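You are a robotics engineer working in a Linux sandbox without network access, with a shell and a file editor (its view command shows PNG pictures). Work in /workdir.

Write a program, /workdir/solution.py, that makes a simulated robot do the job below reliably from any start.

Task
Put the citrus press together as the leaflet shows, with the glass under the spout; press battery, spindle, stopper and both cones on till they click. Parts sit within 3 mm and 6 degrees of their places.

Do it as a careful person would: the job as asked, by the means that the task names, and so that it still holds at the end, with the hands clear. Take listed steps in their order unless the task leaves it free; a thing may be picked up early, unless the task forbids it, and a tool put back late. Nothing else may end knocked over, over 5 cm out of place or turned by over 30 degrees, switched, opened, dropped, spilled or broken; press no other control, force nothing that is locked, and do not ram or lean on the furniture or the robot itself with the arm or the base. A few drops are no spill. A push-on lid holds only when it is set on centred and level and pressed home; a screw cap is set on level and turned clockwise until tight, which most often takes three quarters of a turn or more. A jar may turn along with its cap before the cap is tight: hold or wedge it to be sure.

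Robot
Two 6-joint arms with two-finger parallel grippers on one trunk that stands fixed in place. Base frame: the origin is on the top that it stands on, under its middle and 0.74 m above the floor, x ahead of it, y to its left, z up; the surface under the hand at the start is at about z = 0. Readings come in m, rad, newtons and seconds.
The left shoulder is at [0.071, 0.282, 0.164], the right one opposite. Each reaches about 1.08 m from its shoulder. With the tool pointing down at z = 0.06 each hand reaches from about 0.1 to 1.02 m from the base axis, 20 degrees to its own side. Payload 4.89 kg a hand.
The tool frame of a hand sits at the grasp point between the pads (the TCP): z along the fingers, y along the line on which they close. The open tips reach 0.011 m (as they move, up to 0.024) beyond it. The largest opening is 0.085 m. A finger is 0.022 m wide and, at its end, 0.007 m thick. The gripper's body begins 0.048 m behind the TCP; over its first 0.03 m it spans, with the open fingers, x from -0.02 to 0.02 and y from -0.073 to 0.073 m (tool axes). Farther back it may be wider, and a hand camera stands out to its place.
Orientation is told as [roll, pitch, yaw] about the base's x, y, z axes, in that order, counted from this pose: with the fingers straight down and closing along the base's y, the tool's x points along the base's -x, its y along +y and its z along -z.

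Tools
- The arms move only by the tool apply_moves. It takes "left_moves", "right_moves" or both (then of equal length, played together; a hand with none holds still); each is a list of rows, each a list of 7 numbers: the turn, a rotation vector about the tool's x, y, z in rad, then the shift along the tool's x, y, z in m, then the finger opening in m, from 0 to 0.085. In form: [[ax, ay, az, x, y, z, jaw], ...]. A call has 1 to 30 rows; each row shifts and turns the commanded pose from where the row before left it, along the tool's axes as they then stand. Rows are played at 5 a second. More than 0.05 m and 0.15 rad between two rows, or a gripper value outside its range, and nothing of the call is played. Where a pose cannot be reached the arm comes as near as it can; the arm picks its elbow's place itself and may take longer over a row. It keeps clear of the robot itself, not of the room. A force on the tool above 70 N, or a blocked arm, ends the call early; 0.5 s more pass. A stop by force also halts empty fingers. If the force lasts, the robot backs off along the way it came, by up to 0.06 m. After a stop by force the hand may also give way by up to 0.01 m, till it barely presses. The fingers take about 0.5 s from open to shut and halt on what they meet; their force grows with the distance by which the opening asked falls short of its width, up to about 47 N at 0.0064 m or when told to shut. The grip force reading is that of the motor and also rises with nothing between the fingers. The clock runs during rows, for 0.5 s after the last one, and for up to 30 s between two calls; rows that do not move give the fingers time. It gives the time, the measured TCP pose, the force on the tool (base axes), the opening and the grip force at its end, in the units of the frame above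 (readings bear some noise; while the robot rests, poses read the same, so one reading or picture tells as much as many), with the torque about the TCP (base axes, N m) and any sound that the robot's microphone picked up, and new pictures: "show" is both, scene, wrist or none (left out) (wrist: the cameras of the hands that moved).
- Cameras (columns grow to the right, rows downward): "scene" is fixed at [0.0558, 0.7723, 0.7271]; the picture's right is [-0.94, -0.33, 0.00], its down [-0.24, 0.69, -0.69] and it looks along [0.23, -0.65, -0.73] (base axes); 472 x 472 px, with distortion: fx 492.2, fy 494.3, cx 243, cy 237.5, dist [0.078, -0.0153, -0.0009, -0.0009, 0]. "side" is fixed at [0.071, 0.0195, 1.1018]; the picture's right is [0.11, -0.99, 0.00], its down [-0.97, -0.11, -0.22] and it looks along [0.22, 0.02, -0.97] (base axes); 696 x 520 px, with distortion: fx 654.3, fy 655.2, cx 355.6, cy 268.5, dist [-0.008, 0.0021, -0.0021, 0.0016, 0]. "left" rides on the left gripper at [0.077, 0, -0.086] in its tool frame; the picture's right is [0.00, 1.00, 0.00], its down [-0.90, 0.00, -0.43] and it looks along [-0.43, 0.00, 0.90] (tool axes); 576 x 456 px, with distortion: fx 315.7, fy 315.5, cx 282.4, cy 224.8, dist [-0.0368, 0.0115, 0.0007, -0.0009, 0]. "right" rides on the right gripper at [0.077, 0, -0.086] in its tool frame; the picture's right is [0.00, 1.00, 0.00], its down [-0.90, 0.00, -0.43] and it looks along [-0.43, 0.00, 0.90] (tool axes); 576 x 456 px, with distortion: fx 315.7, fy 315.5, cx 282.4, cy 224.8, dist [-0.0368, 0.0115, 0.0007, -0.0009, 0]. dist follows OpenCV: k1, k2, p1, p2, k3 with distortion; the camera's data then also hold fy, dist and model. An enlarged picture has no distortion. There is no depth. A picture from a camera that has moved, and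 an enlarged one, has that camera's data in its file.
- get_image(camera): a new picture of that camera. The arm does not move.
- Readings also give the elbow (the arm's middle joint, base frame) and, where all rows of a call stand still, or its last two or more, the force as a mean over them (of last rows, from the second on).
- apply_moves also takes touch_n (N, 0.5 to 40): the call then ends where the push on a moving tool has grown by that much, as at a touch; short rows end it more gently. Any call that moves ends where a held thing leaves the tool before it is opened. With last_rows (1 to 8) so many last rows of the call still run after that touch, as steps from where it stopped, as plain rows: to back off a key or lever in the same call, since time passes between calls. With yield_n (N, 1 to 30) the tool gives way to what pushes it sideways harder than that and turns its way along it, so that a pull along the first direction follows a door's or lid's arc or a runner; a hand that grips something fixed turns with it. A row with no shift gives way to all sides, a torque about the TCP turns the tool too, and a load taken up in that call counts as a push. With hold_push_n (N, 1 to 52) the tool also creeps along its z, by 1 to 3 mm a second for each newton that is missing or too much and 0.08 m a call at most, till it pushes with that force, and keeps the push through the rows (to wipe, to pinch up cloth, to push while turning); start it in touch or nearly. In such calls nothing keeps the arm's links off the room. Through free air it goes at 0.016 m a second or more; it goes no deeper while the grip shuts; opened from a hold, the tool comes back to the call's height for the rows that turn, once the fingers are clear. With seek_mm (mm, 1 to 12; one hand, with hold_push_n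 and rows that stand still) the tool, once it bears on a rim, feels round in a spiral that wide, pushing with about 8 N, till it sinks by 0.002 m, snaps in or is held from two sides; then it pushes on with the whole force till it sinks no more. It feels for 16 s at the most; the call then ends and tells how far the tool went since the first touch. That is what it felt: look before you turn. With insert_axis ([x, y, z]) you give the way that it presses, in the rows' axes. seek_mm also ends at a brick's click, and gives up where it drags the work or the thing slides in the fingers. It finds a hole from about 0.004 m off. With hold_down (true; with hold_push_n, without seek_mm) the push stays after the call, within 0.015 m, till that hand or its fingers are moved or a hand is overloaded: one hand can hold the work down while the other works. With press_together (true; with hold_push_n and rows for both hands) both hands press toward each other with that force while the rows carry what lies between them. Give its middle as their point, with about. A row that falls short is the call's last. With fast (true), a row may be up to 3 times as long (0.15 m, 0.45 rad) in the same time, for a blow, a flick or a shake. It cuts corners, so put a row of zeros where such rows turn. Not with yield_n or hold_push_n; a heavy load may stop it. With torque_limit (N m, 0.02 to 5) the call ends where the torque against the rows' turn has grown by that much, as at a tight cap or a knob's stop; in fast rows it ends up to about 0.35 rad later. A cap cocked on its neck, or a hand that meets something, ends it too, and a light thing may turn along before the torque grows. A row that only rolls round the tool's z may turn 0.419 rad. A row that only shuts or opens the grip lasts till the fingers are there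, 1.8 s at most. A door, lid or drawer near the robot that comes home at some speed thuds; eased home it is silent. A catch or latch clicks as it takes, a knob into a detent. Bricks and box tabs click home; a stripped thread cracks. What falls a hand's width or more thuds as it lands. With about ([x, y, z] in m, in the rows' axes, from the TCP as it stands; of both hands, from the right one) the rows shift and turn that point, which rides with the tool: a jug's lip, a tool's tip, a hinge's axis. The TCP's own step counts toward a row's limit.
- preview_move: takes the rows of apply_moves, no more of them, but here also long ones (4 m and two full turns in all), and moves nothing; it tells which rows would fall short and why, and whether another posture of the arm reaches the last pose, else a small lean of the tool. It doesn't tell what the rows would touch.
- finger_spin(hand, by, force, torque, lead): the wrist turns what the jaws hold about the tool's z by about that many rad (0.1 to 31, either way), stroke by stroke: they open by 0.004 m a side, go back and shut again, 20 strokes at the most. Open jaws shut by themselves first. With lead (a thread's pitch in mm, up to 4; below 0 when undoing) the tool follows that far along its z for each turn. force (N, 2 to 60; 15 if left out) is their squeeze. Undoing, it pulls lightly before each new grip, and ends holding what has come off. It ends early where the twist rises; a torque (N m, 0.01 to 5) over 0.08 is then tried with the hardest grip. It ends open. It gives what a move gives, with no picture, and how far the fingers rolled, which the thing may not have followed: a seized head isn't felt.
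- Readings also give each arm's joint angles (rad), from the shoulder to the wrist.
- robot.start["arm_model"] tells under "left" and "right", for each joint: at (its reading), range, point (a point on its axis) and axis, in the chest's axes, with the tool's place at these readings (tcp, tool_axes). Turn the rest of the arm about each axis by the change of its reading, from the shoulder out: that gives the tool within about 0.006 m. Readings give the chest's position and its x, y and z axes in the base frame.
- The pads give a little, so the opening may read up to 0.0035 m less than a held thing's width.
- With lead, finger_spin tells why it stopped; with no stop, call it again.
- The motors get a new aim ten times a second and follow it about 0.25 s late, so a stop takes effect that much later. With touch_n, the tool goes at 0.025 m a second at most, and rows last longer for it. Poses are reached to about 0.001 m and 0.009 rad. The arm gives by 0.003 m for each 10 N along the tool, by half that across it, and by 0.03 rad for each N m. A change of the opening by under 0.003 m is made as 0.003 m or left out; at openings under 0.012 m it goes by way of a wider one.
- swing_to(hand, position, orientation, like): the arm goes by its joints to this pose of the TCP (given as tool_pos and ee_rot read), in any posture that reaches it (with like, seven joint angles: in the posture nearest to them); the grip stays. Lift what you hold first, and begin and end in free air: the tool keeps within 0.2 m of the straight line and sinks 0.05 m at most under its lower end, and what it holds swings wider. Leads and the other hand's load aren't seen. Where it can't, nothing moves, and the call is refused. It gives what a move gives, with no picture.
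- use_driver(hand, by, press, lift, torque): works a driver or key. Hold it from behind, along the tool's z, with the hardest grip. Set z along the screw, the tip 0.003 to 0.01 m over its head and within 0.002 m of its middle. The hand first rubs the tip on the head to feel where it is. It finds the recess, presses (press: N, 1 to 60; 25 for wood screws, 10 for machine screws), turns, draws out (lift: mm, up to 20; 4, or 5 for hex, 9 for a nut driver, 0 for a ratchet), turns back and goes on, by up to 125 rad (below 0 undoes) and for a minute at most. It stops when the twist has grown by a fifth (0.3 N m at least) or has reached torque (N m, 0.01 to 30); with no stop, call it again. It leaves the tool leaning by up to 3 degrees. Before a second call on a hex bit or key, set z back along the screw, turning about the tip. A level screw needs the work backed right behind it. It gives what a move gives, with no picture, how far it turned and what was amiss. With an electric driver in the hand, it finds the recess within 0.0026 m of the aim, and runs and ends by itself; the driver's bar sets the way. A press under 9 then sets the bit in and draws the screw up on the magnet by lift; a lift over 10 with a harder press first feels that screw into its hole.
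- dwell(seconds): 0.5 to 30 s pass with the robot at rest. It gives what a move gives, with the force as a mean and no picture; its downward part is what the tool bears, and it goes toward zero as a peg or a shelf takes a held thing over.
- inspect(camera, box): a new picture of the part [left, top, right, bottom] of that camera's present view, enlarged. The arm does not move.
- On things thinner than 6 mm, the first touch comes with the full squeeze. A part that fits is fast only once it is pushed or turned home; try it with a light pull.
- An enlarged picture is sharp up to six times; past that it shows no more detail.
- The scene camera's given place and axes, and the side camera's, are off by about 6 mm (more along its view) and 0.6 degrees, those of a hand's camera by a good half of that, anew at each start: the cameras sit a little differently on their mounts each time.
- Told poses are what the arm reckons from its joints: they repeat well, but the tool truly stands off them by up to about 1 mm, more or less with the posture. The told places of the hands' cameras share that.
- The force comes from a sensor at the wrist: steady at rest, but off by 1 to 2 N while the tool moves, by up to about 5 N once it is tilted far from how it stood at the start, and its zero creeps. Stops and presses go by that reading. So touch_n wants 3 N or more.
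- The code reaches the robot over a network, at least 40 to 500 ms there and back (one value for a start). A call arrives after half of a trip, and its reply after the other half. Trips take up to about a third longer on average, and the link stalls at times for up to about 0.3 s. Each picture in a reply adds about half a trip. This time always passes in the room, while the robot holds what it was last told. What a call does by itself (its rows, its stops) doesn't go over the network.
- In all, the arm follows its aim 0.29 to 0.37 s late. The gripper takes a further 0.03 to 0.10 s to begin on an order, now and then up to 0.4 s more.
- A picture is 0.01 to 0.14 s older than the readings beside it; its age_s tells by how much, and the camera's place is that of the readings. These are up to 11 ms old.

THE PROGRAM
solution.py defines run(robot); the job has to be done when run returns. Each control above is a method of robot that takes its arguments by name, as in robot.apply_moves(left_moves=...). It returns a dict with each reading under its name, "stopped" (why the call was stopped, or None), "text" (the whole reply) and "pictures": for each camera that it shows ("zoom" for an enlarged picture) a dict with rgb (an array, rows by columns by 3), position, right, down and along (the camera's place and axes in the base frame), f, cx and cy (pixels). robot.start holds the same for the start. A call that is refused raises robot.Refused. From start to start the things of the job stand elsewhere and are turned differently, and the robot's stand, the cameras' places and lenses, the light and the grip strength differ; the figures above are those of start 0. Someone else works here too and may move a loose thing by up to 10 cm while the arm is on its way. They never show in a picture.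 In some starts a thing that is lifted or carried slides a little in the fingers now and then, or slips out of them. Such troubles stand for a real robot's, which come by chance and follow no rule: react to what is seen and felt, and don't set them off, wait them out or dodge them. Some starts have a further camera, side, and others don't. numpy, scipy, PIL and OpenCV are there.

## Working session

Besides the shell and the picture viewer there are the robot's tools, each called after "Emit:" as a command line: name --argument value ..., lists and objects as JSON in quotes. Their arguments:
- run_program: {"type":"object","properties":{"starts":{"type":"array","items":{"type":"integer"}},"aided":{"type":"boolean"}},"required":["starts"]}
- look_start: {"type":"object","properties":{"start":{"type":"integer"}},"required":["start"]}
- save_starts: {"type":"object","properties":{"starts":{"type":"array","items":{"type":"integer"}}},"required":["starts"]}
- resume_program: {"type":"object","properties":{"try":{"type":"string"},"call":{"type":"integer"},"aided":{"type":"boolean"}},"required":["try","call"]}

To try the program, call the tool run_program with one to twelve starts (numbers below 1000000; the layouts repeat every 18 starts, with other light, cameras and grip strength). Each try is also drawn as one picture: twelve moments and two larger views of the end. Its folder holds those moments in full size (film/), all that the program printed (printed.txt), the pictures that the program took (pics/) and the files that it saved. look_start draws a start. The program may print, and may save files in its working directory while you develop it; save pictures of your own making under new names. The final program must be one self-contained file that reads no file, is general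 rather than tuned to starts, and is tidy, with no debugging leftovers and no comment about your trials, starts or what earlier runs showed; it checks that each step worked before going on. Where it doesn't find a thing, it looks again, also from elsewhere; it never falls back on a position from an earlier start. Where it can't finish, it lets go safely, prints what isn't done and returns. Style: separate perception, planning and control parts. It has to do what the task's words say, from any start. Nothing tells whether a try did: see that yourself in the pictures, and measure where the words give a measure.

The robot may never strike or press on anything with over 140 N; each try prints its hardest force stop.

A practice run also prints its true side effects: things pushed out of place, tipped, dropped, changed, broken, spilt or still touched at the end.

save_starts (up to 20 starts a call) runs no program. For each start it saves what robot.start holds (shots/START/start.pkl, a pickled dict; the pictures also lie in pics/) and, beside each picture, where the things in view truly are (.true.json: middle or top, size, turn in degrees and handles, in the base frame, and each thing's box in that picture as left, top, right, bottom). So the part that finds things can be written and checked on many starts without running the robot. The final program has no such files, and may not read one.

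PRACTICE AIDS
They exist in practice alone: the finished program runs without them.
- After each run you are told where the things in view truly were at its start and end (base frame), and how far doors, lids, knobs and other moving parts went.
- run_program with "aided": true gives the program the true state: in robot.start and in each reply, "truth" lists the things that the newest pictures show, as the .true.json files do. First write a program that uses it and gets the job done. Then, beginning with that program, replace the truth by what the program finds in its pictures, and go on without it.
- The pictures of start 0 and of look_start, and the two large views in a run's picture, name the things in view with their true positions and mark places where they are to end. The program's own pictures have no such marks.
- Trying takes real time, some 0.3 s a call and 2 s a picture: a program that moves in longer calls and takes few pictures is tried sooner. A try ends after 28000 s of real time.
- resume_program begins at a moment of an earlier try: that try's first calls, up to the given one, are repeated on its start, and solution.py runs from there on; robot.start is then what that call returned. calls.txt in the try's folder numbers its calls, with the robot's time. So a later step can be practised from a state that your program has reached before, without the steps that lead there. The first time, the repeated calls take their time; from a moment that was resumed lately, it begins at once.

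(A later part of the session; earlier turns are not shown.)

```bash
cd /workdir && cat dev/s4_planning.py
```

```text
# ======================================================================================
# Planning: what is where, free paths, grasps
# ======================================================================================

PARKED = np.array([0.0, -0.25, 1.15, 0.9, np.pi / 2, 0.0])
STAND = Shape(box((-115, 70), (-55, 55), (0, 130)), box((-75, 5), (-18, 18), (130, 300)),
              box((-120, -35), (-18, 18), (300, 480)), box((-175, -75), (-18, 18), (480, 720)),
              box((-270, -50), (-100, 100), (720, 950)))


class World:
    """What is known of the table: the press, the loose parts and whatever else is in the way."""

    def __init__(self):
        self.current = False            # whether all this may still be trusted
        self.base = None
        self.loose = {}                 # name: pose in the robot's frame
        self.fitted = {}                # name: pose in the base's frame
        self.boards, self.sockets = [], []
        self.leaflet = None
        self.right_end, self.left_end, self.far_end = -0.58, 0.68, 0.68

    def press(self):
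        """The base and what has been put on it, as shapes with their poses."""
        if self.base is None:
            return []
        return [(BASE, self.base)] + [(PART[n].shape, self.base @ p) for n, p in self.fitted.items()]

    def fixtures(self):
        things = [(STAND, frame())] + [(BOARD, p) for p in self.boards] + [(SOCKET, p) for p in self.sockets]
        if self.leaflet is None:
            return things + [(Shape(box((440, 750), (-600, 600), (0, 270))), frame())]
        return things + [(LEAFLET, self.leaflet)]

    def grounded(self, part, pose):
        """A measured pose, moved up or down a little so that the part touches what it lies on."""
        points = apply(pose, part.shape.points)
        heights = points[:, 2].copy()
        for board in self.boards:
            heights -= BOARD_TOP * (polygon_distance(apply(inv(board), points)[:, :2], BOARD.solids[0].plan) < -MM)
        return shifted(pose, -np.clip(heights.min(), -3 * MM, 3 * MM) * Z) if heights.min() < 6 * MM else pose

    def obstacles(self, without=None):
        """All that is in the way, but for one loose part."""
        things = self.fixtures() + [(PART[n].shape, p) for n, p in self.loose.items() if PART[n] is not without]
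        return things + (self.press() or [(Shape(box((100, 500), (-600, 600), (0, 120))), frame())])

    def hiders(self, without=None):
        """What has been found and may hide things, but for one shape."""
        things = [(PART[name].shape, pose) for name, pose in self.loose.items()] + self.press()
        things += [(SOCKET, pose) for pose in self.sockets] + [(LEAFLET, self.leaflet)]
        return [(shape, pose) for shape, pose in things if shape is not without and pose is not None]


def clearances(points, room, obstacles, most=0.03):
    """For each point, how much more than its room it has to the table and the obstacles, up to most."""
    slack = np.minimum(points[:, 2] - room, most)
    low, high = points.min(0) - room.max() - most, points.max(0) + room.max() + most
    for shape, pose in obstacles:
        middle = apply(pose, shape.middle)
        if np.linalg.norm(middle - np.clip(middle, low, high)) < shape.radius:
            local = apply(inv(pose), points)
            near = np.flatnonzero(np.maximum(shape.low - local, local - shape.high).max(1) < room + most)
            if len(near):
                slack[near] = np.minimum(slack[near], shape.distance(local[near]) - room[near])
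    return slack


@dataclass
class Transfer:
    """A way for one hand to take a part and bring it to its seat, or to a rest on the table."""
    cost: float
    hand: str
    grip: Grip
    opening: float
    pick: np.ndarray                    # tool poses
    place: np.ndarray
    rest: np.ndarray = None             # the part's pose there, unless it goes to its seat


@dataclass
class Load:
    """A part in a hand."""
    part: Part
    shape: Shape
    in_tool: np.ndarray
    transfer: Transfer
    planned: np.ndarray                 # how it lay in the tool for that transfer; None once that is void

    @property
    def as_planned(self):
        if self.planned is None:
            return False
        shift = np.linalg.norm(apply(self.in_tool, self.shape.middle) - apply(self.planned, self.shape.middle))
        return shift < 3 * MM and angle_between(self.in_tool[:3, 2], self.planned[:3, 2]) < math.radians(6)


class Planner:
    def __init__(self, world, start):
        self.world = world
        self.chains = {hand: Chain(hand, start) for hand in HANDS}
        self.random = np.random.default_rng(0)

    def hand_slack(self, tools, opening, obstacles, load=None, most=0.03):
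        """For each tool pose, the spare room of the gripper and its load; below zero they touch."""
        spheres = hand_spheres(opening)
        centres, room = spheres[:, :3], spheres[:, 3] + spheres[:, 4]
        if load is not None:
            centres = np.r_[centres, apply(load.in_tool, load.part.shape.points)]
            room = np.r_[room, np.zeros(len(load.part.shape.points))]
        tools = np.reshape(tools, (-1, 4, 4))
        points = centres @ tools[:, :3, :3].transpose(0, 2, 1) + tools[:, None, :3, 3]
        slack = clearances(points.reshape(-1, 3), np.tile(room, len(tools)), obstacles, most)
        return slack.reshape(len(tools), -1).min(1)

    def body(self, hand, qs):
        """Coarse spheres round an arm and its gripper: centres, radii, links (4 is the gripper)."""
        centres, radii, links, tools = self.chains[hand].link_spheres(qs)
        gripper = np.array([(0, 0, -0.11, 0.05), (0.08, 0, -0.095, 0.03), (0, 0.04, -0.06, 0.04),
                            (0, -0.04, -0.06, 0.04), (0, 0.03, -0.005, 0.03), (0, -0.03, -0.005, 0.03)])
        carried = gripper[:, :3] @ tools[:, :3, :3].transpose(0, 2, 1) + tools[:, None, :3, 3]
        return np.concatenate([centres, carried], 1), np.r_[radii, gripper[:, 3]], np.r_[links, [4] * len(gripper)]

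    def arm_slack(self, hand, qs, obstacles, other=PARKED):
        """For each posture, the spare room of the links: to things, walls, themselves and the other arm."""
        qs = np.atleast_2d(qs)
        valid = ~np.isnan(qs[:, 0])
        result = np.full(len(qs), -1.0)
        if not valid.any():
            return result
        centres, radii, links = self.body(hand, qs[valid])
        count = len(centres)

        def apart(a, ra, b, rb):
            distances = np.linalg.norm(a[:, :, None] - b[:, None], axis=3) - ra[:, None] - rb
            return distances.reshape(count, -1).min(1)

        outer = (links > 0) & (links < 4)
        things = clearances(centres[:, outer].reshape(-1, 3), np.tile(radii[outer] + 0.008, count), obstacles)
        walls = np.minimum.reduce([centres[..., 1] - self.world.right_end, self.world.left_end - centres[..., 1],
                                   self.world.far_end - centres[..., 0]]) - radii
        theirs, their_radii, _ = self.body(other_hand(hand), other)
        result[valid] = np.minimum.reduce([
            things.reshape(count, -1).min(1), walls.min(1), apart(centres, radii, theirs, their_radii) - 0.025,
            apart(centres[:, links >= 2], radii[links >= 2], centres[:, links == 0], radii[links == 0]) - 0.012,
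            apart(centres[:, links == 4], radii[links == 4], centres[:, links == 1], radii[links == 1]) - 0.012])
        return result

    def route(self, hand, start, goal, opening, load=None, other=PARKED):
        """Postures to pass on a free way from start to goal, or None."""
        chain = self.chains[hand]
        obstacles = self.world.obstacles()

        def slack(qs):
            return np.minimum(self.hand_slack(chain.forward(qs), opening, obstacles, load) - 0.015,
                              self.arm_slack(hand, qs, obstacles, other))

        ends = chain.forward([start, goal])[:, :3, 3]
        tight = np.minimum(slack(np.array([start, goal])), 0) - 0.001

        def free(a, b):
            qs = np.linspace(a, b, 2 + int(np.abs(b - a) @ [30, 30, 22, 14, 10, 5]))
            away = np.linalg.norm(chain.forward(qs)[:, None, :3, 3] - ends, axis=2)
            allowed = np.minimum(tight * np.clip(1.5 - away / 0.12, 0, 1), 0).min(1)
            return bool((slack(qs) >= allowed).all())

        if free(start, goal):
            return [goal]
        lifted = [chain.inverse(shifted(pose, rise * Z))[0]
                  for rise in (0.06, 0.12, 0.2) for pose in chain.forward([start, goal])]
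        middle = chain.forward((start + goal) / 2)[0]
        lifted += [chain.inverse(shifted(middle, rise * Z))[0] for rise in (0.08, 0.16)]
        strays = start + (goal - start) * self.random.random((60, 1)) + self.random.normal(0, 0.35, (60, 6))
        vias = [q for q in lifted + [PARKED] + list(np.clip(strays, chain.low, chain.high))
                if not np.isnan(q[0]) and slack(q[None])[0] >= 0]
        vias.sort(key=lambda q: np.linalg.norm(q - start) + np.linalg.norm(q - goal))
        reached, leading = [], []
        for via in vias:
            from_start, to_goal = free(start, via), free(via, goal)
            if from_start and to_goal:
                return [via, goal]
            for first, second in ([(via, q) for q in leading[:3]] if from_start else
                                  [(q, via) for q in reached[:3]] if to_goal else []):
                if free(first, second):
                    return [first, second, goal]
            reached += [via] * from_start
            leading += [via] * to_goal
        return None

    def posture_slack(self, hand, tools, obstacles, other=PARKED):
        """Joint angles for tool poses, and the spare room of the links in each."""
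        qs = self.chains[hand].inverse(tools)
        return qs, self.arm_slack(hand, qs, obstacles, other)

    def viewpoints(self, hand, now, shape, pose, count, distance, opening, hiders):
        """Free tool poses, near each other, from which the camera sees a shape from different sides."""
        middle = apply(pose, shape.middle)
        tools = np.array([looking_at(middle, *np.radians([azimuth, elevation]), distance)
                          for azimuth in range(0, 360, 20) for elevation in (42, 55, 70, 85)])
        obstacles = self.world.obstacles()
        qs, slack = self.posture_slack(hand, tools, obstacles)
        free = np.flatnonzero((slack > 0.005) & (self.hand_slack(tools, opening, obstacles) > 0.018))
        eyes = (tools @ CAMERA_MOUNT)[:, :3, 3]
        points = apply(pose, shape.points[::7])
        hidden = np.zeros(len(tools))
        for other, at in hiders:
            if np.linalg.norm(apply(at, other.middle) - middle) < other.radius + 0.12:
                local = apply(inv(at), points)
                hidden[free] += [other.hides(local, apply(inv(at), eyes[k])).mean() for k in free]
        rays, chosen = unit(eyes - middle), []
        while len(chosen) < count and len(free):
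            alike = np.max([rays[free] @ rays[k] for k in chosen] + [np.full(len(free), 0.6)], 0)
            costs = effort(now, qs[free]) + 8 * hidden[free] + 12 * alike + 2 * np.abs(rays[free, 2] - 0.8)
            chosen.append(free[costs.argmin()])
            now, free = qs[chosen[-1]], free[free != chosen[-1]]
        return list(tools[chosen])


def effort(a, b):
    """How much of a move lies between postures."""
    return np.abs(b - a) @ [1.0, 1.0, 0.8, 0.5, 0.5, 0.3]


def other_hand(hand):
    return HANDS[1 - HANDS.index(hand)]


def looking_at(target, azimuth, elevation, distance):
    """The tool pose whose camera sees the target clear of the fingers, from this side and height."""
    along = -(math.cos(elevation) * (math.cos(azimuth) * X + math.sin(azimuth) * Y) + math.sin(elevation) * Z)
    right = math.sin(azimuth) * X - math.cos(azimuth) * Y
    axes = np.stack([right, np.cross(along, right), along], 1) @ rot([-0.22, 0, 0])
    return frame(target - distance * along, axes) @ inv(CAMERA_MOUNT)


APPROACH = 0.045                        # the straight run of the fingers to a part and away from it
LIFT = 0.06


@dataclass(frozen=True, eq=False)
class Grasps:
    """Grasps of a part from one direction that differ in how far the fingers reach."""
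    grip: Grip
    tools: np.ndarray                   # the tool's poses in the part's frame
    costs: np.ndarray

    @property
    def lean(self):
        """0 for fingers straight down the part's axis, 1 for fingers across it."""
        return 1 + self.tools[0, 2, 2]


@cache
def grasps_of(part):
    """The grasps of a part, up to its symmetry."""
    found = []
    for grip in part.grips:
        centre, half = (grip.low + grip.high) / 2, (grip.high - grip.low) / 2
        line = np.outer(np.linspace(-half, half, 40), Z)
        spheres = hand_spheres((grip.width + 4.5) * MM)
        for azimuth, side, pitch in product(grip.azimuths or (0,), (1, -1) if grip.wall else (0,), grip.pitches):
            y = rot(math.radians(azimuth) * Z) @ X
            z = rot(math.radians(pitch) * y) @ -Z
            deepest, options = half * abs(z[2]) + 8 * math.hypot(z[0], z[1]), []
            for depth in np.arange(deepest, -8, -1.0 - half / 20):
                contact = 2 * half * np.mean((line @ z < depth) & (np.abs(line @ np.cross(y, z)) < 11))
                tcp = (centre * Z + side * grip.wall * y + depth * z) * MM - tip_reach(grip.width * MM) * z
                tool = frame(tcp, np.stack([np.cross(y, z), y, z], 1))
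                room = part.shape.distance(apply(tool, spheres[:, :3])) - spheres[:, 3] - spheres[:, 4]
                if contact > min(half, 7) and room.min() > 0:
                    firmness = min(contact / min(2 * half, 16), 1)
                    options.append((tool, grip.cost + 4 * (1 - firmness) + 0.02 * (deepest - depth)))
            if options:
                found.append(Grasps(grip, *map(np.array, zip(*options))))
    return sorted(found, key=lambda grasps: grasps.costs.min() + 3 * grasps.lean)


def alike_poses(part, pose, step=15):
    """The poses in which a part looks as it does in this one."""
    if part.turns_over and pose[2, 2] < 0:
        pose = pose @ frame(part.height * Z, DOWN)
    if not part.symmetry:
        pose = pose @ frame(axes=rot(heading(pose[2, :3]) * Z))
    return pose @ np.array([frame(axes=rot(math.radians(angle) * Z))
                            for angle in range(0, 360, 360 // part.symmetry if part.symmetry else step)])


def way_in(part, base):
    """Offsets from its seat at which a part stops on its way in: high above, hovering, just clear."""
    outward = base[:3, :3] @ unit([*part.seat[:2], 0])
    clear = (part.entry + 2) * MM
    high = max(clear + 0.045, 0.165 - part.seat[2] * MM if not outward.any() else 0.07)
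    return high * Z + 0.025 * outward, (clear + 0.008) * Z + 0.004 * outward, clear * Z


def backed(tools, distance):
    return tools @ frame(-distance * Z)


def raised(tools, offset):
    return frame(offset) @ tools


class GraspPlanner:
    """Chooses the hand, the grasp and, where one grasp won't do, a rest for changing it."""

    def __init__(self, planner, part):
        self.planner, self.world, self.part = planner, planner.world, part
        self.obstacles = self.world.obstacles(without=part)
        self.seatings = {}

    def rate(self, hand, tools, stops):
        """The cost of working at tool poses (depths, turns); infinite where something is in the way.

        stops: the poses passed, each as a shift, a distance back along the fingers and an opening.
        """
        costs = np.where(tools[..., 2, 2] < -0.3, 1.5 * (1 + tools[..., 2, 2]) + 6 * tools[..., 2, 1] ** 2, np.inf)
        for shift, back, _ in stops[:1] + stops[-2:]:
            live = np.flatnonzero(np.isfinite(costs[0]))
            if len(live):
                passed = raised(backed(tools[len(tools) // 2, live], back), shift)
                qs, slack = self.planner.posture_slack(hand, passed, self.obstacles)
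                strain = 0.3 * ramp(slack, 0.025, 0) + 0.04 * effort(PARKED, qs)
                costs[:, live] += np.where(slack < 0, np.inf, strain)
        room = np.full(costs.shape, 2 * MM)
        for shift, back, opening in stops:
            live = np.isfinite(costs) & (room >= 0)
            if live.any():
                passed = raised(backed(tools[live], back), shift)
                slack = self.planner.hand_slack(passed, opening, self.obstacles, most=2 * MM)
                room[live] = np.minimum(room[live], slack)
        return np.where(room < 0, np.inf, costs + 1.5 * ramp(room, 2 * MM, 0))

    def picks(self, hand, pose, grasps):
        """For each of the grasps: the cost of taking the part with it, the tool's pose, the opening."""
        tools, width = alike_poses(self.part, pose) @ grasps.tools[:, None], grasps.grip.width * MM
        best, rows = np.full(tools.shape[:2], np.inf), np.arange(len(tools))
        openings = np.zeros(tools.shape[:2])
        for play, extra in ((15 * MM, 0), (9 * MM, 0.7), (5 * MM, 2)):
            opening = min(width + play + (2 * MM if grasps.grip.wall else 0), JAW_MAX)
            if best.min() > extra + 1.5:
                costs = extra + self.rate(hand, tools, [
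                    (0 * Z, 0, width), (0 * Z, 0, opening), (0 * Z, 0.015, opening), (0.02 * Z, 0, width),
                    (0 * Z, APPROACH, opening), (LIFT * Z, 0, width)])
                openings[costs < best], best = opening, np.minimum(best, costs)
        turns = best.argmin(1)
        return grasps.costs + best[rows, turns], tools[rows, turns], openings[rows, turns]

    def places(self, hand, poses, grasps, offsets):
        """For each of the grasps: the cost of leaving the part in one of the poses, and the tool's pose."""
        tools, width, release = poses @ grasps.tools[:, None], grasps.grip.width * MM, grasps.grip.release
        costs = self.rate(hand, tools, [(0 * Z, 0, release), (-0.7 * MM * Z, 0, width), (0 * Z, 0.02, release),
                                        *[(offset, 0, width) for offset in offsets[::-1]], (0 * Z, APPROACH, release)])
        return costs.min(1), tools[np.arange(len(tools)), costs.argmin(1)]

    def seating(self, hand, grasps):
        if (hand, grasps) not in self.seatings:
            seats = alike_poses(self.part, seat_pose(self.part, self.world.base))
            costs, tools = self.places(hand, seats, grasps, way_in(self.part, self.world.base))
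            self.seatings[hand, grasps] = costs + (4 if self.part.clicks else 2) * grasps.lean, tools
        return self.seatings[hand, grasps]

    def to_seat(self, pose, hands=HANDS, limit=np.inf):
        """The best transfer straight to the part's seat that costs less than limit, or None."""
        best = None
        for grasps, hand in product(grasps_of(self.part), hands):
            if grasps.costs.min() + 2 * grasps.lean < limit and grasps.lean < 0.7:
                place_costs, places = self.seating(hand, grasps)
                if (grasps.costs + place_costs).min() < limit:
                    costs, picks, openings = self.picks(hand, pose, grasps)
                    k = (costs + place_costs).argmin()
                    if costs[k] + place_costs[k] < limit:
                        limit = costs[k] + place_costs[k]
                        best = Transfer(limit, hand, grasps.grip, openings[k], picks[k], places[k])
        return best

    def free_spots(self, near, count=3):
        """Level places with room all round, on a board or on the table."""
        places = grid((0.24, 0.46, -0.48, 0.48), 0.02).reshape(-1, 3)
        room, radius = np.full(len(places), 0.11), self.part.shape.radius
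        for shape, pose in self.obstacles:
            if shape is BOARD:
                edge = polygon_distance(apply(inv(pose), places)[:, :2], shape.solids[0].plan)
                places[edge < 0, 2] = BOARD_TOP
                room[np.abs(edge) < radius + 0.008] = 0
            else:
                outline = cv2.convexHull(np.float32(apply(pose, shape.points)[:, :2]))[:, 0]
                room = np.minimum(room, polygon_distance(places[:, :2], outline))
        merit = room - 0.08 * np.linalg.norm(places - near, axis=1) - 0.15 * np.abs(places[:, 0] - 0.34)
        spots = []
        for k in np.argsort(-merit):
            apart = all(np.linalg.norm(places[k] - spot) > 0.07 for spot in spots)
            if len(spots) < count and room[k] > radius + 0.012 and apart:
                spots.append(places[k])
        return spots

    def to_rest(self, takes, rest, limit):
        """The best transfer to a rest that costs less than limit, given the ways to take the part."""
        best = None
        for hand, grasps, costs, picks, openings in takes:
            if costs.min() < limit:
                place_costs, places = self.places(hand, alike_poses(self.part, rest), grasps, [LIFT * Z])
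                k = (costs + place_costs).argmin()
                if costs[k] + place_costs[k] < limit:
                    limit = costs[k] + place_costs[k]
                    best = Transfer(limit, hand, grasps.grip, openings[k], picks[k], places[k],
                                    places[k] @ inv(grasps.tools[k]))
        return best

    def takes(self, pose, hands):
        """The ways to take the part, the cheapest first."""
        takes = [(hand, grasps, *self.picks(hand, pose, grasps)) for grasps in grasps_of(self.part) for hand in hands]
        return sorted((take for take in takes if np.isfinite(take[2].min())), key=lambda take: take[2].min())

    def by_a_rest(self, takes, near, further):
        """The best transfer to a rest from which the part can go on, by further rests at most, or None."""
        best, limit = None, np.inf
        for spot in self.free_spots(near) if takes else ():
            for axes in rest_axes(self.part, self.part.stopovers, 45):
                rest = resting(self.part.shape, axes, spot, spot[2])
                onward = self.to_seat(rest, limit=limit - takes[0][2].min())
                leave = self.to_rest(takes, rest, limit - onward.cost if onward else np.inf) if onward or further else None
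                if leave and not onward and not best:
                    onward = self.by_a_rest(self.takes(rest, HANDS), spot, further - 1)
                if leave and onward:
                    best, limit = leave, leave.cost + onward.cost
                    best.cost = limit
            if best:
                return best
        return None

    def plan(self, pose, hands=HANDS):
        """The next transfer for the part as it lies now, or None."""
        level = self.world.grounded(self.part, pose)
        transfer = self.to_seat(level, hands)
        if transfer is None:
            takes = self.takes(level, hands)
            transfer = self.by_a_rest(takes, level[:3, 3], 0) or self.by_a_rest(takes, level[:3, 3], 1)
        if transfer:
            transfer.pick = shifted(transfer.pick, pose[:3, 3] - level[:3, 3])
        return transfer

    def onward(self, load, seat_allowed):
        """A new transfer for a part as it lies in the hand, or None."""
        old, in_tool = load.transfer, load.in_tool
        if self.part.turns_over and in_tool[2, 2] > 0:
            in_tool = in_tool @ frame(self.part.height * Z, DOWN)
        grasps = Grasps(old.grip, inv(in_tool)[None], np.zeros(1))
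        if seat_allowed:
            costs, places = self.seating(old.hand, grasps)
            if np.isfinite(costs[0]):
                return Transfer(costs[0], old.hand, old.grip, old.opening, old.pick, places[0])
        takes = [(old.hand, grasps, grasps.costs, [old.pick], [old.opening])]
        return self.by_a_rest(takes, old.pick[:3, 3], 0) or self.by_a_rest(takes, old.pick[:3, 3], 1)

    def pressing(self, top):
        """The hand and the tool pose that have the shut fingertips just over a point, or None."""
        tools = []
        for lean, yaw in product((0, 15, -15, 30, -30), range(0, 360, 15)):
            axes = rot(math.radians(yaw) * Z) @ DOWN @ rot(math.radians(lean) * Y)
            tip = np.array([7 * MM * np.sign(axes[2, 0]) * -bool(lean), 3.5 * MM, tip_reach(0)])
            tools.append(frame(top + 5 * MM * Z - axes @ tip, axes))
        tools = np.array(tools)
        costs = np.array([self.rate(hand, tools[None], [(0 * Z, 0, 0.0), (APPROACH * Z, 0, 0.0)])[0] for hand in HANDS])
        costs += 20 * (1 + tools[:, 2, 2])
        hand, k = np.unravel_index(costs.argmin(), costs.shape)
        return (HANDS[hand], tools[k]) if np.isfinite(costs.min()) else None
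```

```bash
cd /workdir && cat dev/s5_control.py dev/s6_scout.py
```

```text
# ======================================================================================
# Control: the arms with their grippers and cameras
# ======================================================================================

class Setback(Exception):
    """A step didn't go as planned; it may be tried again."""


class Arm:
    ROW_SHIFT, ROW_TURN = 0.048, 0.145

    def __init__(self, robot, hand, chain):
        self.robot, self.hand, self.chain = robot, hand, chain
        self.mount, self.lens = Mount(), robot.start["pictures"][hand]
        self.picture_size = np.array(self.lens["rgb"].shape[1::-1], float)
        self.jaw, self.load = JAW_MAX, None
        self.heard_click = False
        self.note(robot.start)
        self.aim = self.pose

    def note(self, reply):
        turn = Rotation.from_euler("xyz", reply[f"{self.hand}_ee_rot"]).as_matrix()
        self.pose = frame(reply[f"{self.hand}_tool_pos"], turn @ DOWN)
        self.joints = np.delete(np.array(reply[f"{self.hand}_joint angles"], float), 2)
        self.force = np.array(reply[f"{self.hand}_force"], float)
        self.opening, self.squeeze = reply[f"{self.hand}_opening"], reply[f"{self.hand}_grip_force"]
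        self.heard_click |= any(word in str(reply.get("heard")) for word in ("snap", "click"))
        return reply

    def play(self, poses, **options):
        """Command a run of tool poses, one a row. Returns why it was stopped, or None."""
        for first in range(0, len(poses), 30):
            rows = []
            for pose in poses[first:first + 30]:
                step = inv(self.aim) @ pose
                rows.append([*rotvec(step[:3, :3]).tolist(), *step[:3, 3].tolist(), float(self.jaw)])
                self.aim = pose
            reply = self.note(self.robot.apply_moves(**{f"{self.hand}_moves": rows}, **options))
            trace(self, rows, options, reply)  # DEV
            if "left the tool" in str(reply["stopped"]):
                self.load = None
            distance, angle = gap(self.aim, self.pose)
            if reply["stopped"] or distance > 0.02 or angle > 0.1:
                self.aim = self.pose
                return reply["stopped"] or "the arm fell short"
        return None

    def line(self, goal, step=ROW_SHIFT, **options):
        distance, angle = gap(self.aim, goal)
        count = max(1, math.ceil(distance / step), math.ceil(angle / self.ROW_TURN))
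        return self.play([between(self.aim, goal, (k + 1) / count) for k in range(count)], **options)

    def feel(self, goal, force=6.0, step=5 * MM):
        """Go straight to goal, slowly, and stop at a touch."""
        return self.line(goal, step, touch_n=force)

    def push_down(self, force, **options):
        """Bear straight down with a force, from a touch."""
        return self.play([self.aim] * 4, hold_push_n=force, insert_axis=(-self.aim[2, :3]).tolist(), **options)

    def follow(self, postures, goal):
        """Go through postures by the joints and end at the tool pose goal."""
        corners = [self.joints, *postures]
        fine = self.chain.forward(np.concatenate([np.linspace(a, b, 2 + int(np.abs(b - a).max() / 0.008))
                                                  for a, b in zip(corners, corners[1:])]))
        poses = [self.aim]
        for last, pose in zip(fine, [*fine[1:], goal]):
            distance, angle = gap(poses[-1], pose)
            if distance > self.ROW_SHIFT or angle > self.ROW_TURN:
                poses.append(last)
        return self.play(poses[1:] + [goal])

    def set_jaw(self, opening):
        self.jaw = min(max(opening, 0.0), JAW_MAX)
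        return self.play([self.aim] * 2)

    def rest(self):
        """Stand still until the readings are steady."""
        self.play([self.aim] * 2)
        self.aim = self.pose

    def grips(self, grip):
        """Whether the fingers bear on something as wide as this grip."""
        return self.squeeze > 6 and self.opening > 1.5 * MM and abs(self.opening - grip.width * MM) < 4.5 * MM

    def picture(self, low, high, masked):
        """An enlarged picture that holds the pixels from low to high."""
        span = self.picture_size * max(((high - low) / self.picture_size).max(), 0.25)
        corner = np.clip((low + high - span) / 2, 0, self.picture_size - span)
        reply = self.robot.inspect(camera=self.hand, box=[int(v) for v in (*corner, *(corner + span))])
        return View(reply["pictures"]["zoom"], self.mount, self.pose, masked)

    def look_wide(self):
        """A picture of all that the fingers leave open."""
        self.rest()
        masked = [(finger_shape(self.opening), self.pose)]
        if self.load:
            masked.append((self.load.shape, self.pose @ self.load.in_tool))
        return self.picture(self.picture_size * [0.16, 0], self.picture_size * [0.83, 0.667], masked)

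    def look(self, points, fingers_masked=True):
        """A picture that just holds these points."""
        self.rest()
        local = apply(inv(self.pose @ self.mount.pose), points)
        pixels = local[:, :2] / np.maximum(local[:, 2:], 0.02) * self.lens["f"] + [self.lens["cx"], self.lens["cy"]]
        low, high = np.clip([pixels.min(0) - 22, pixels.max(0) + 22], 0, self.picture_size)
        return self.picture(low, high, [(finger_shape(self.opening), self.pose)] * fingers_masked)


class Rig:
    """Both arms, and their moves through free air. One works while the other is parked."""

    def __init__(self, robot, world):
        self.planner = Planner(world, robot.start)
        self.arms = {hand: Arm(robot, hand, self.planner.chains[hand]) for hand in HANDS}

    @property
    def loaded(self):
        """The arm that holds a part, or None."""
        return next((arm for arm in self.arms.values() if arm.load), None)

    def go(self, arm, goal):
        other = self.arms[other_hand(arm.hand)]
        posture = arm.chain.inverse(goal)[0]
        route = None if np.isnan(posture[0]) else self.planner.route(
            arm.hand, arm.joints, posture, arm.opening, arm.load, other.joints)
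        if route is None:
            raise Setback("there is no free way for the arm")
        stop = arm.follow(route, goal)
        if stop:
            raise Setback(stop)

    def unfold(self):
        """Take both arms from where they start, high over the table, to their parking places."""
        for arm in self.arms.values():
            arm.line(shifted(arm.pose, 0.1 * Z))
        for arm in self.arms.values():
            arm.follow([PARKED], arm.chain.forward(PARKED)[0])

    def park(self, arm):
        if effort(arm.joints, PARKED) > 0.1:
            self.go(arm, arm.chain.forward(PARKED)[0])

    def take_turn(self, hand):
        self.park(self.arms[other_hand(hand)])
        return self.arms[hand]


# ======================================================================================
# Looking round: where to take pictures, and what they tell of the table
# ======================================================================================

# Where the left camera looks for an overview: y of the target, azimuth, elevation, distance.
STATIONS = ((0.26, 180, 85, 0.48), (0.26, 105, 73, 0.47), (0.26, 265, 62, 0.47), (0.26, 180, 106, 0.48),
            (0.0, 180, 80, 0.48), (0.0, 92, 60, 0.47))
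SEARCH_ORDER = ("small cone", "large cone", "battery", "seal ring", "stopper", "collector", "sieve", "drip dish",
                "dust cover", "spindle", "glass")


class Scout:
    def __init__(self, rig, world):
        self.rig, self.world = rig, world
        self.surveys = 0

    def overview(self, hand):
        """Wide pictures of one half of the table and its middle, from other places each time."""
        arm, side, views = self.rig.take_turn(hand), 1 if hand == "left" else -1, []
        if not arm.load:
            arm.jaw = JAW_MAX
        veer, nearer = ((0, 0), (25, 0.05), (-25, 0.08))[self.surveys % 3]
        for y, azimuth, elevation, distance in STATIONS:
            target = np.array([0.32, y if side > 0 or not y else -y - 0.07, 0])
            tool = looking_at(target, side * math.radians(azimuth + veer), math.radians(elevation), distance - nearer)
            if self.rig.planner.posture_slack(hand, tool, self.world.obstacles())[1][0] > 0:
                self.rig.go(arm, tool)
                views.append(arm.look_wide())
                if not arm.mount.anchored and not arm.load:
                    arm.mount.anchor(arm.look(apply(arm.pose, PAD_EDGES.points), fingers_masked=False))
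        if not self.surveys:
            arm.mount.align(views)
        return views

    def survey(self):
        """Look over the whole table and bring all that is known of it up to date."""
        world = self.world
        views = [view for hand in HANDS for view in self.overview(hand)]
        keep(views, "survey")  # DEV
        self.surveys += 1
        base = Fit(frame(), 0.0) if world.base is None else fit(BASE, world.base, views, LEVEL, world.hiders(BASE))
        if base.score < 1.5 * SURE:
            base = max(base, find_base(views), key=lambda f: f.score)
        log("base", base.score, where(base.pose))  # DEV
        if base.score < SURE:
            raise Setback("the base isn't to be seen")
        world.base = base.pose
        world.boards = find_boards(views, world.press())
        world.leaflet = find_leaflet(views, world.press())
        world.right_end = min([world.right_end] + [board[1, 3] - 0.36 for board in world.boards])
        earlier, world.loose = world.loose, {}
        for name, pose in earlier.items():
            found = settle(PART[name], pose, views, world.hiders())
            if found.score > 1.25 * SURE:
                world.loose[name] = found.pose
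        held = self.rig.loaded.load.part.name if self.rig.loaded else None
        for name in SEARCH_ORDER:
            if name == "spindle":
                world.sockets = []
                world.sockets = find_sockets(views, world.hiders(), world.boards)
            if name != held and name not in world.loose and name not in world.fitted:
                found = find_part(PART[name], views, world.hiders())
                log(name, found.score, where(found.pose))  # DEV
                if found.score > 0.7 * SURE:
                    world.loose[name] = found.pose
        world.current = True

    def examine(self, arm, shape, pose, count=2, distance=0.19):
        """Close pictures of a shape from different sides."""
        views = []
        for tool in self.rig.planner.viewpoints(arm.hand, arm.joints, shape, pose, count, distance + shape.radius / 2,
                                                arm.opening, self.world.hiders(shape)):
            self.rig.go(arm, tool)
            views.append(arm.look(apply(pose, shape.points)))
        return views

    def search(self, arm, part, place):
        """Look for a part round the place where it last was, and on the press. Tells whether it was found."""
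        world, reach = self.world, 0.14
        patch = Shape(cylinder(reach / MM, 0, 40))
        views = self.examine(arm, patch, frame([*place[:2], 0]), 3, 0.26)
        found = find_part(part, views, world.hiders(), around(place, reach + 0.02))
        if found.score < 1.25 * SURE and np.linalg.norm(world.base[:2, 3] - place[:2]) < reach:
            found = max(found, self.on_the_press(part, views), key=lambda f: f.score)
        log("search", found.score, where(found.pose))  # DEV
        snap(views, [(part.shape, found.pose)], part.name + " search")  # DEV
        if found.score > SURE:
            world.loose[part.name] = found.pose
        return found.score > SURE

    def on_the_press(self, part, views):
        """The best guess at a part that has fallen into its seat, or onto the press."""
        world, hiders = self.world, self.world.hiders()
        seat = seat_pose(part, world.base)
        fits = [fit(part.shape, shifted(seat, share * part.entry * MM * Z), views, ASKEW, hiders) for share in (0, 0.5, 1)]
        tops = [PART[name].seat[2] + 3 for name in ("collector", "sieve") if name in world.fitted]
        floors = [((0, 0, max(tops + [100])), 0.06), ((100, 0, 21 if "glass" in world.fitted else 14), 0.035)]
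        for middle, reach in floors:
            middle = apply(world.base, np.array(middle) * MM)
            fits.append(find_part(part, views, hiders, around(middle, reach), middle[2]))
        return max(fits, key=lambda f: f.score)

    def follow_base(self, views, hiders=()):
        """Measure the base anew in pictures that show some of it."""
        world = self.world
        found = refit(BASE, world.base, views, freedom((1.5, 1.5, 1), (0, 0, 0.7)), freedom((6, 6, 1), (0, 0, 4)),
                      [*world.hiders(BASE), *hiders])
        log("base", found.score, found.count, change(world.base, found.pose))  # DEV
        if found.count > 20 and found.score < 0.7 * SURE:
            world.current = False
            raise Setback("the base isn't where it was")
        world.base = found.pose

    def follow_load(self, arm, view):
        """Measure anew how the part lies in the fingers."""
        load, axes = arm.load, view.tool[:3, :3]
        found = refit(load.shape, view.tool @ load.in_tool, [view], freedom((1, 0.6, 0.7), (1, 2, 1), axes),
                      freedom((5, 1, 5), (3, 10, 4), axes))
        log("in hand", found.score, found.count, change(load.in_tool, inv(view.tool) @ found.pose))  # DEV
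        if found.score > 0.7 * SURE:
            load.in_tool = inv(view.tool) @ found.pose
        elif load.part.soft or not arm.grips(load.transfer.grip):
            snap([view], [(load.shape, found.pose)], "lost")  # DEV
            arm.load = None
            raise Setback("it is no longer in the hand")

    def seat(self, part, views, hiders):
        """The part's seat, centred on the part that takes it as the views show that."""
        world = self.world
        self.follow_base(views, hiders)
        seat = seat_pose(part, world.base)
        if part.onto == "base":
            return seat
        taker = PART[part.onto]
        found = fit(taker.shape, world.base @ world.fitted[taker.name], views, freedom((1, 1, 0.5), (0, 0, 1)),
                    [*world.hiders(taker.shape), *hiders])
        log(taker.name, found.score, found.count, change(world.base @ world.fitted[taker.name], found.pose))  # DEV
        if found.score > SURE:
            seat[:2, 3] = apply(found.pose, (np.array(part.seat) - taker.seat) * MM)[:2]
        return seat

    def check_fitted(self, arm, part):
        """Measure how a part sits on the press. Tells whether it is there at all."""
        world = self.world
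        seat = frame(np.array(part.seat) * MM)
        shown = Shape(cylinder(max(part.shape.radius / MM, 45), 0, part.height / MM), clear=(0,))
        views = self.examine(arm, shown, world.base @ seat)
        self.follow_base(views)
        hiders = world.hiders(part.shape)
        found = refit(part.shape, world.base @ world.fitted[part.name], views, freedom((1, 1, 2), (1, 1, 2)),
                      freedom((4, 4, 6), (7, 7, 5)), hiders)
        world.fitted[part.name] = inv(world.base) @ found.pose
        log("seated", found.score, where(world.fitted[part.name]))  # DEV
        snap(views, [(part.shape, found.pose), (BASE, world.base)], part.name + " seated")  # DEV
        return found.score > 0.8 * SURE
```

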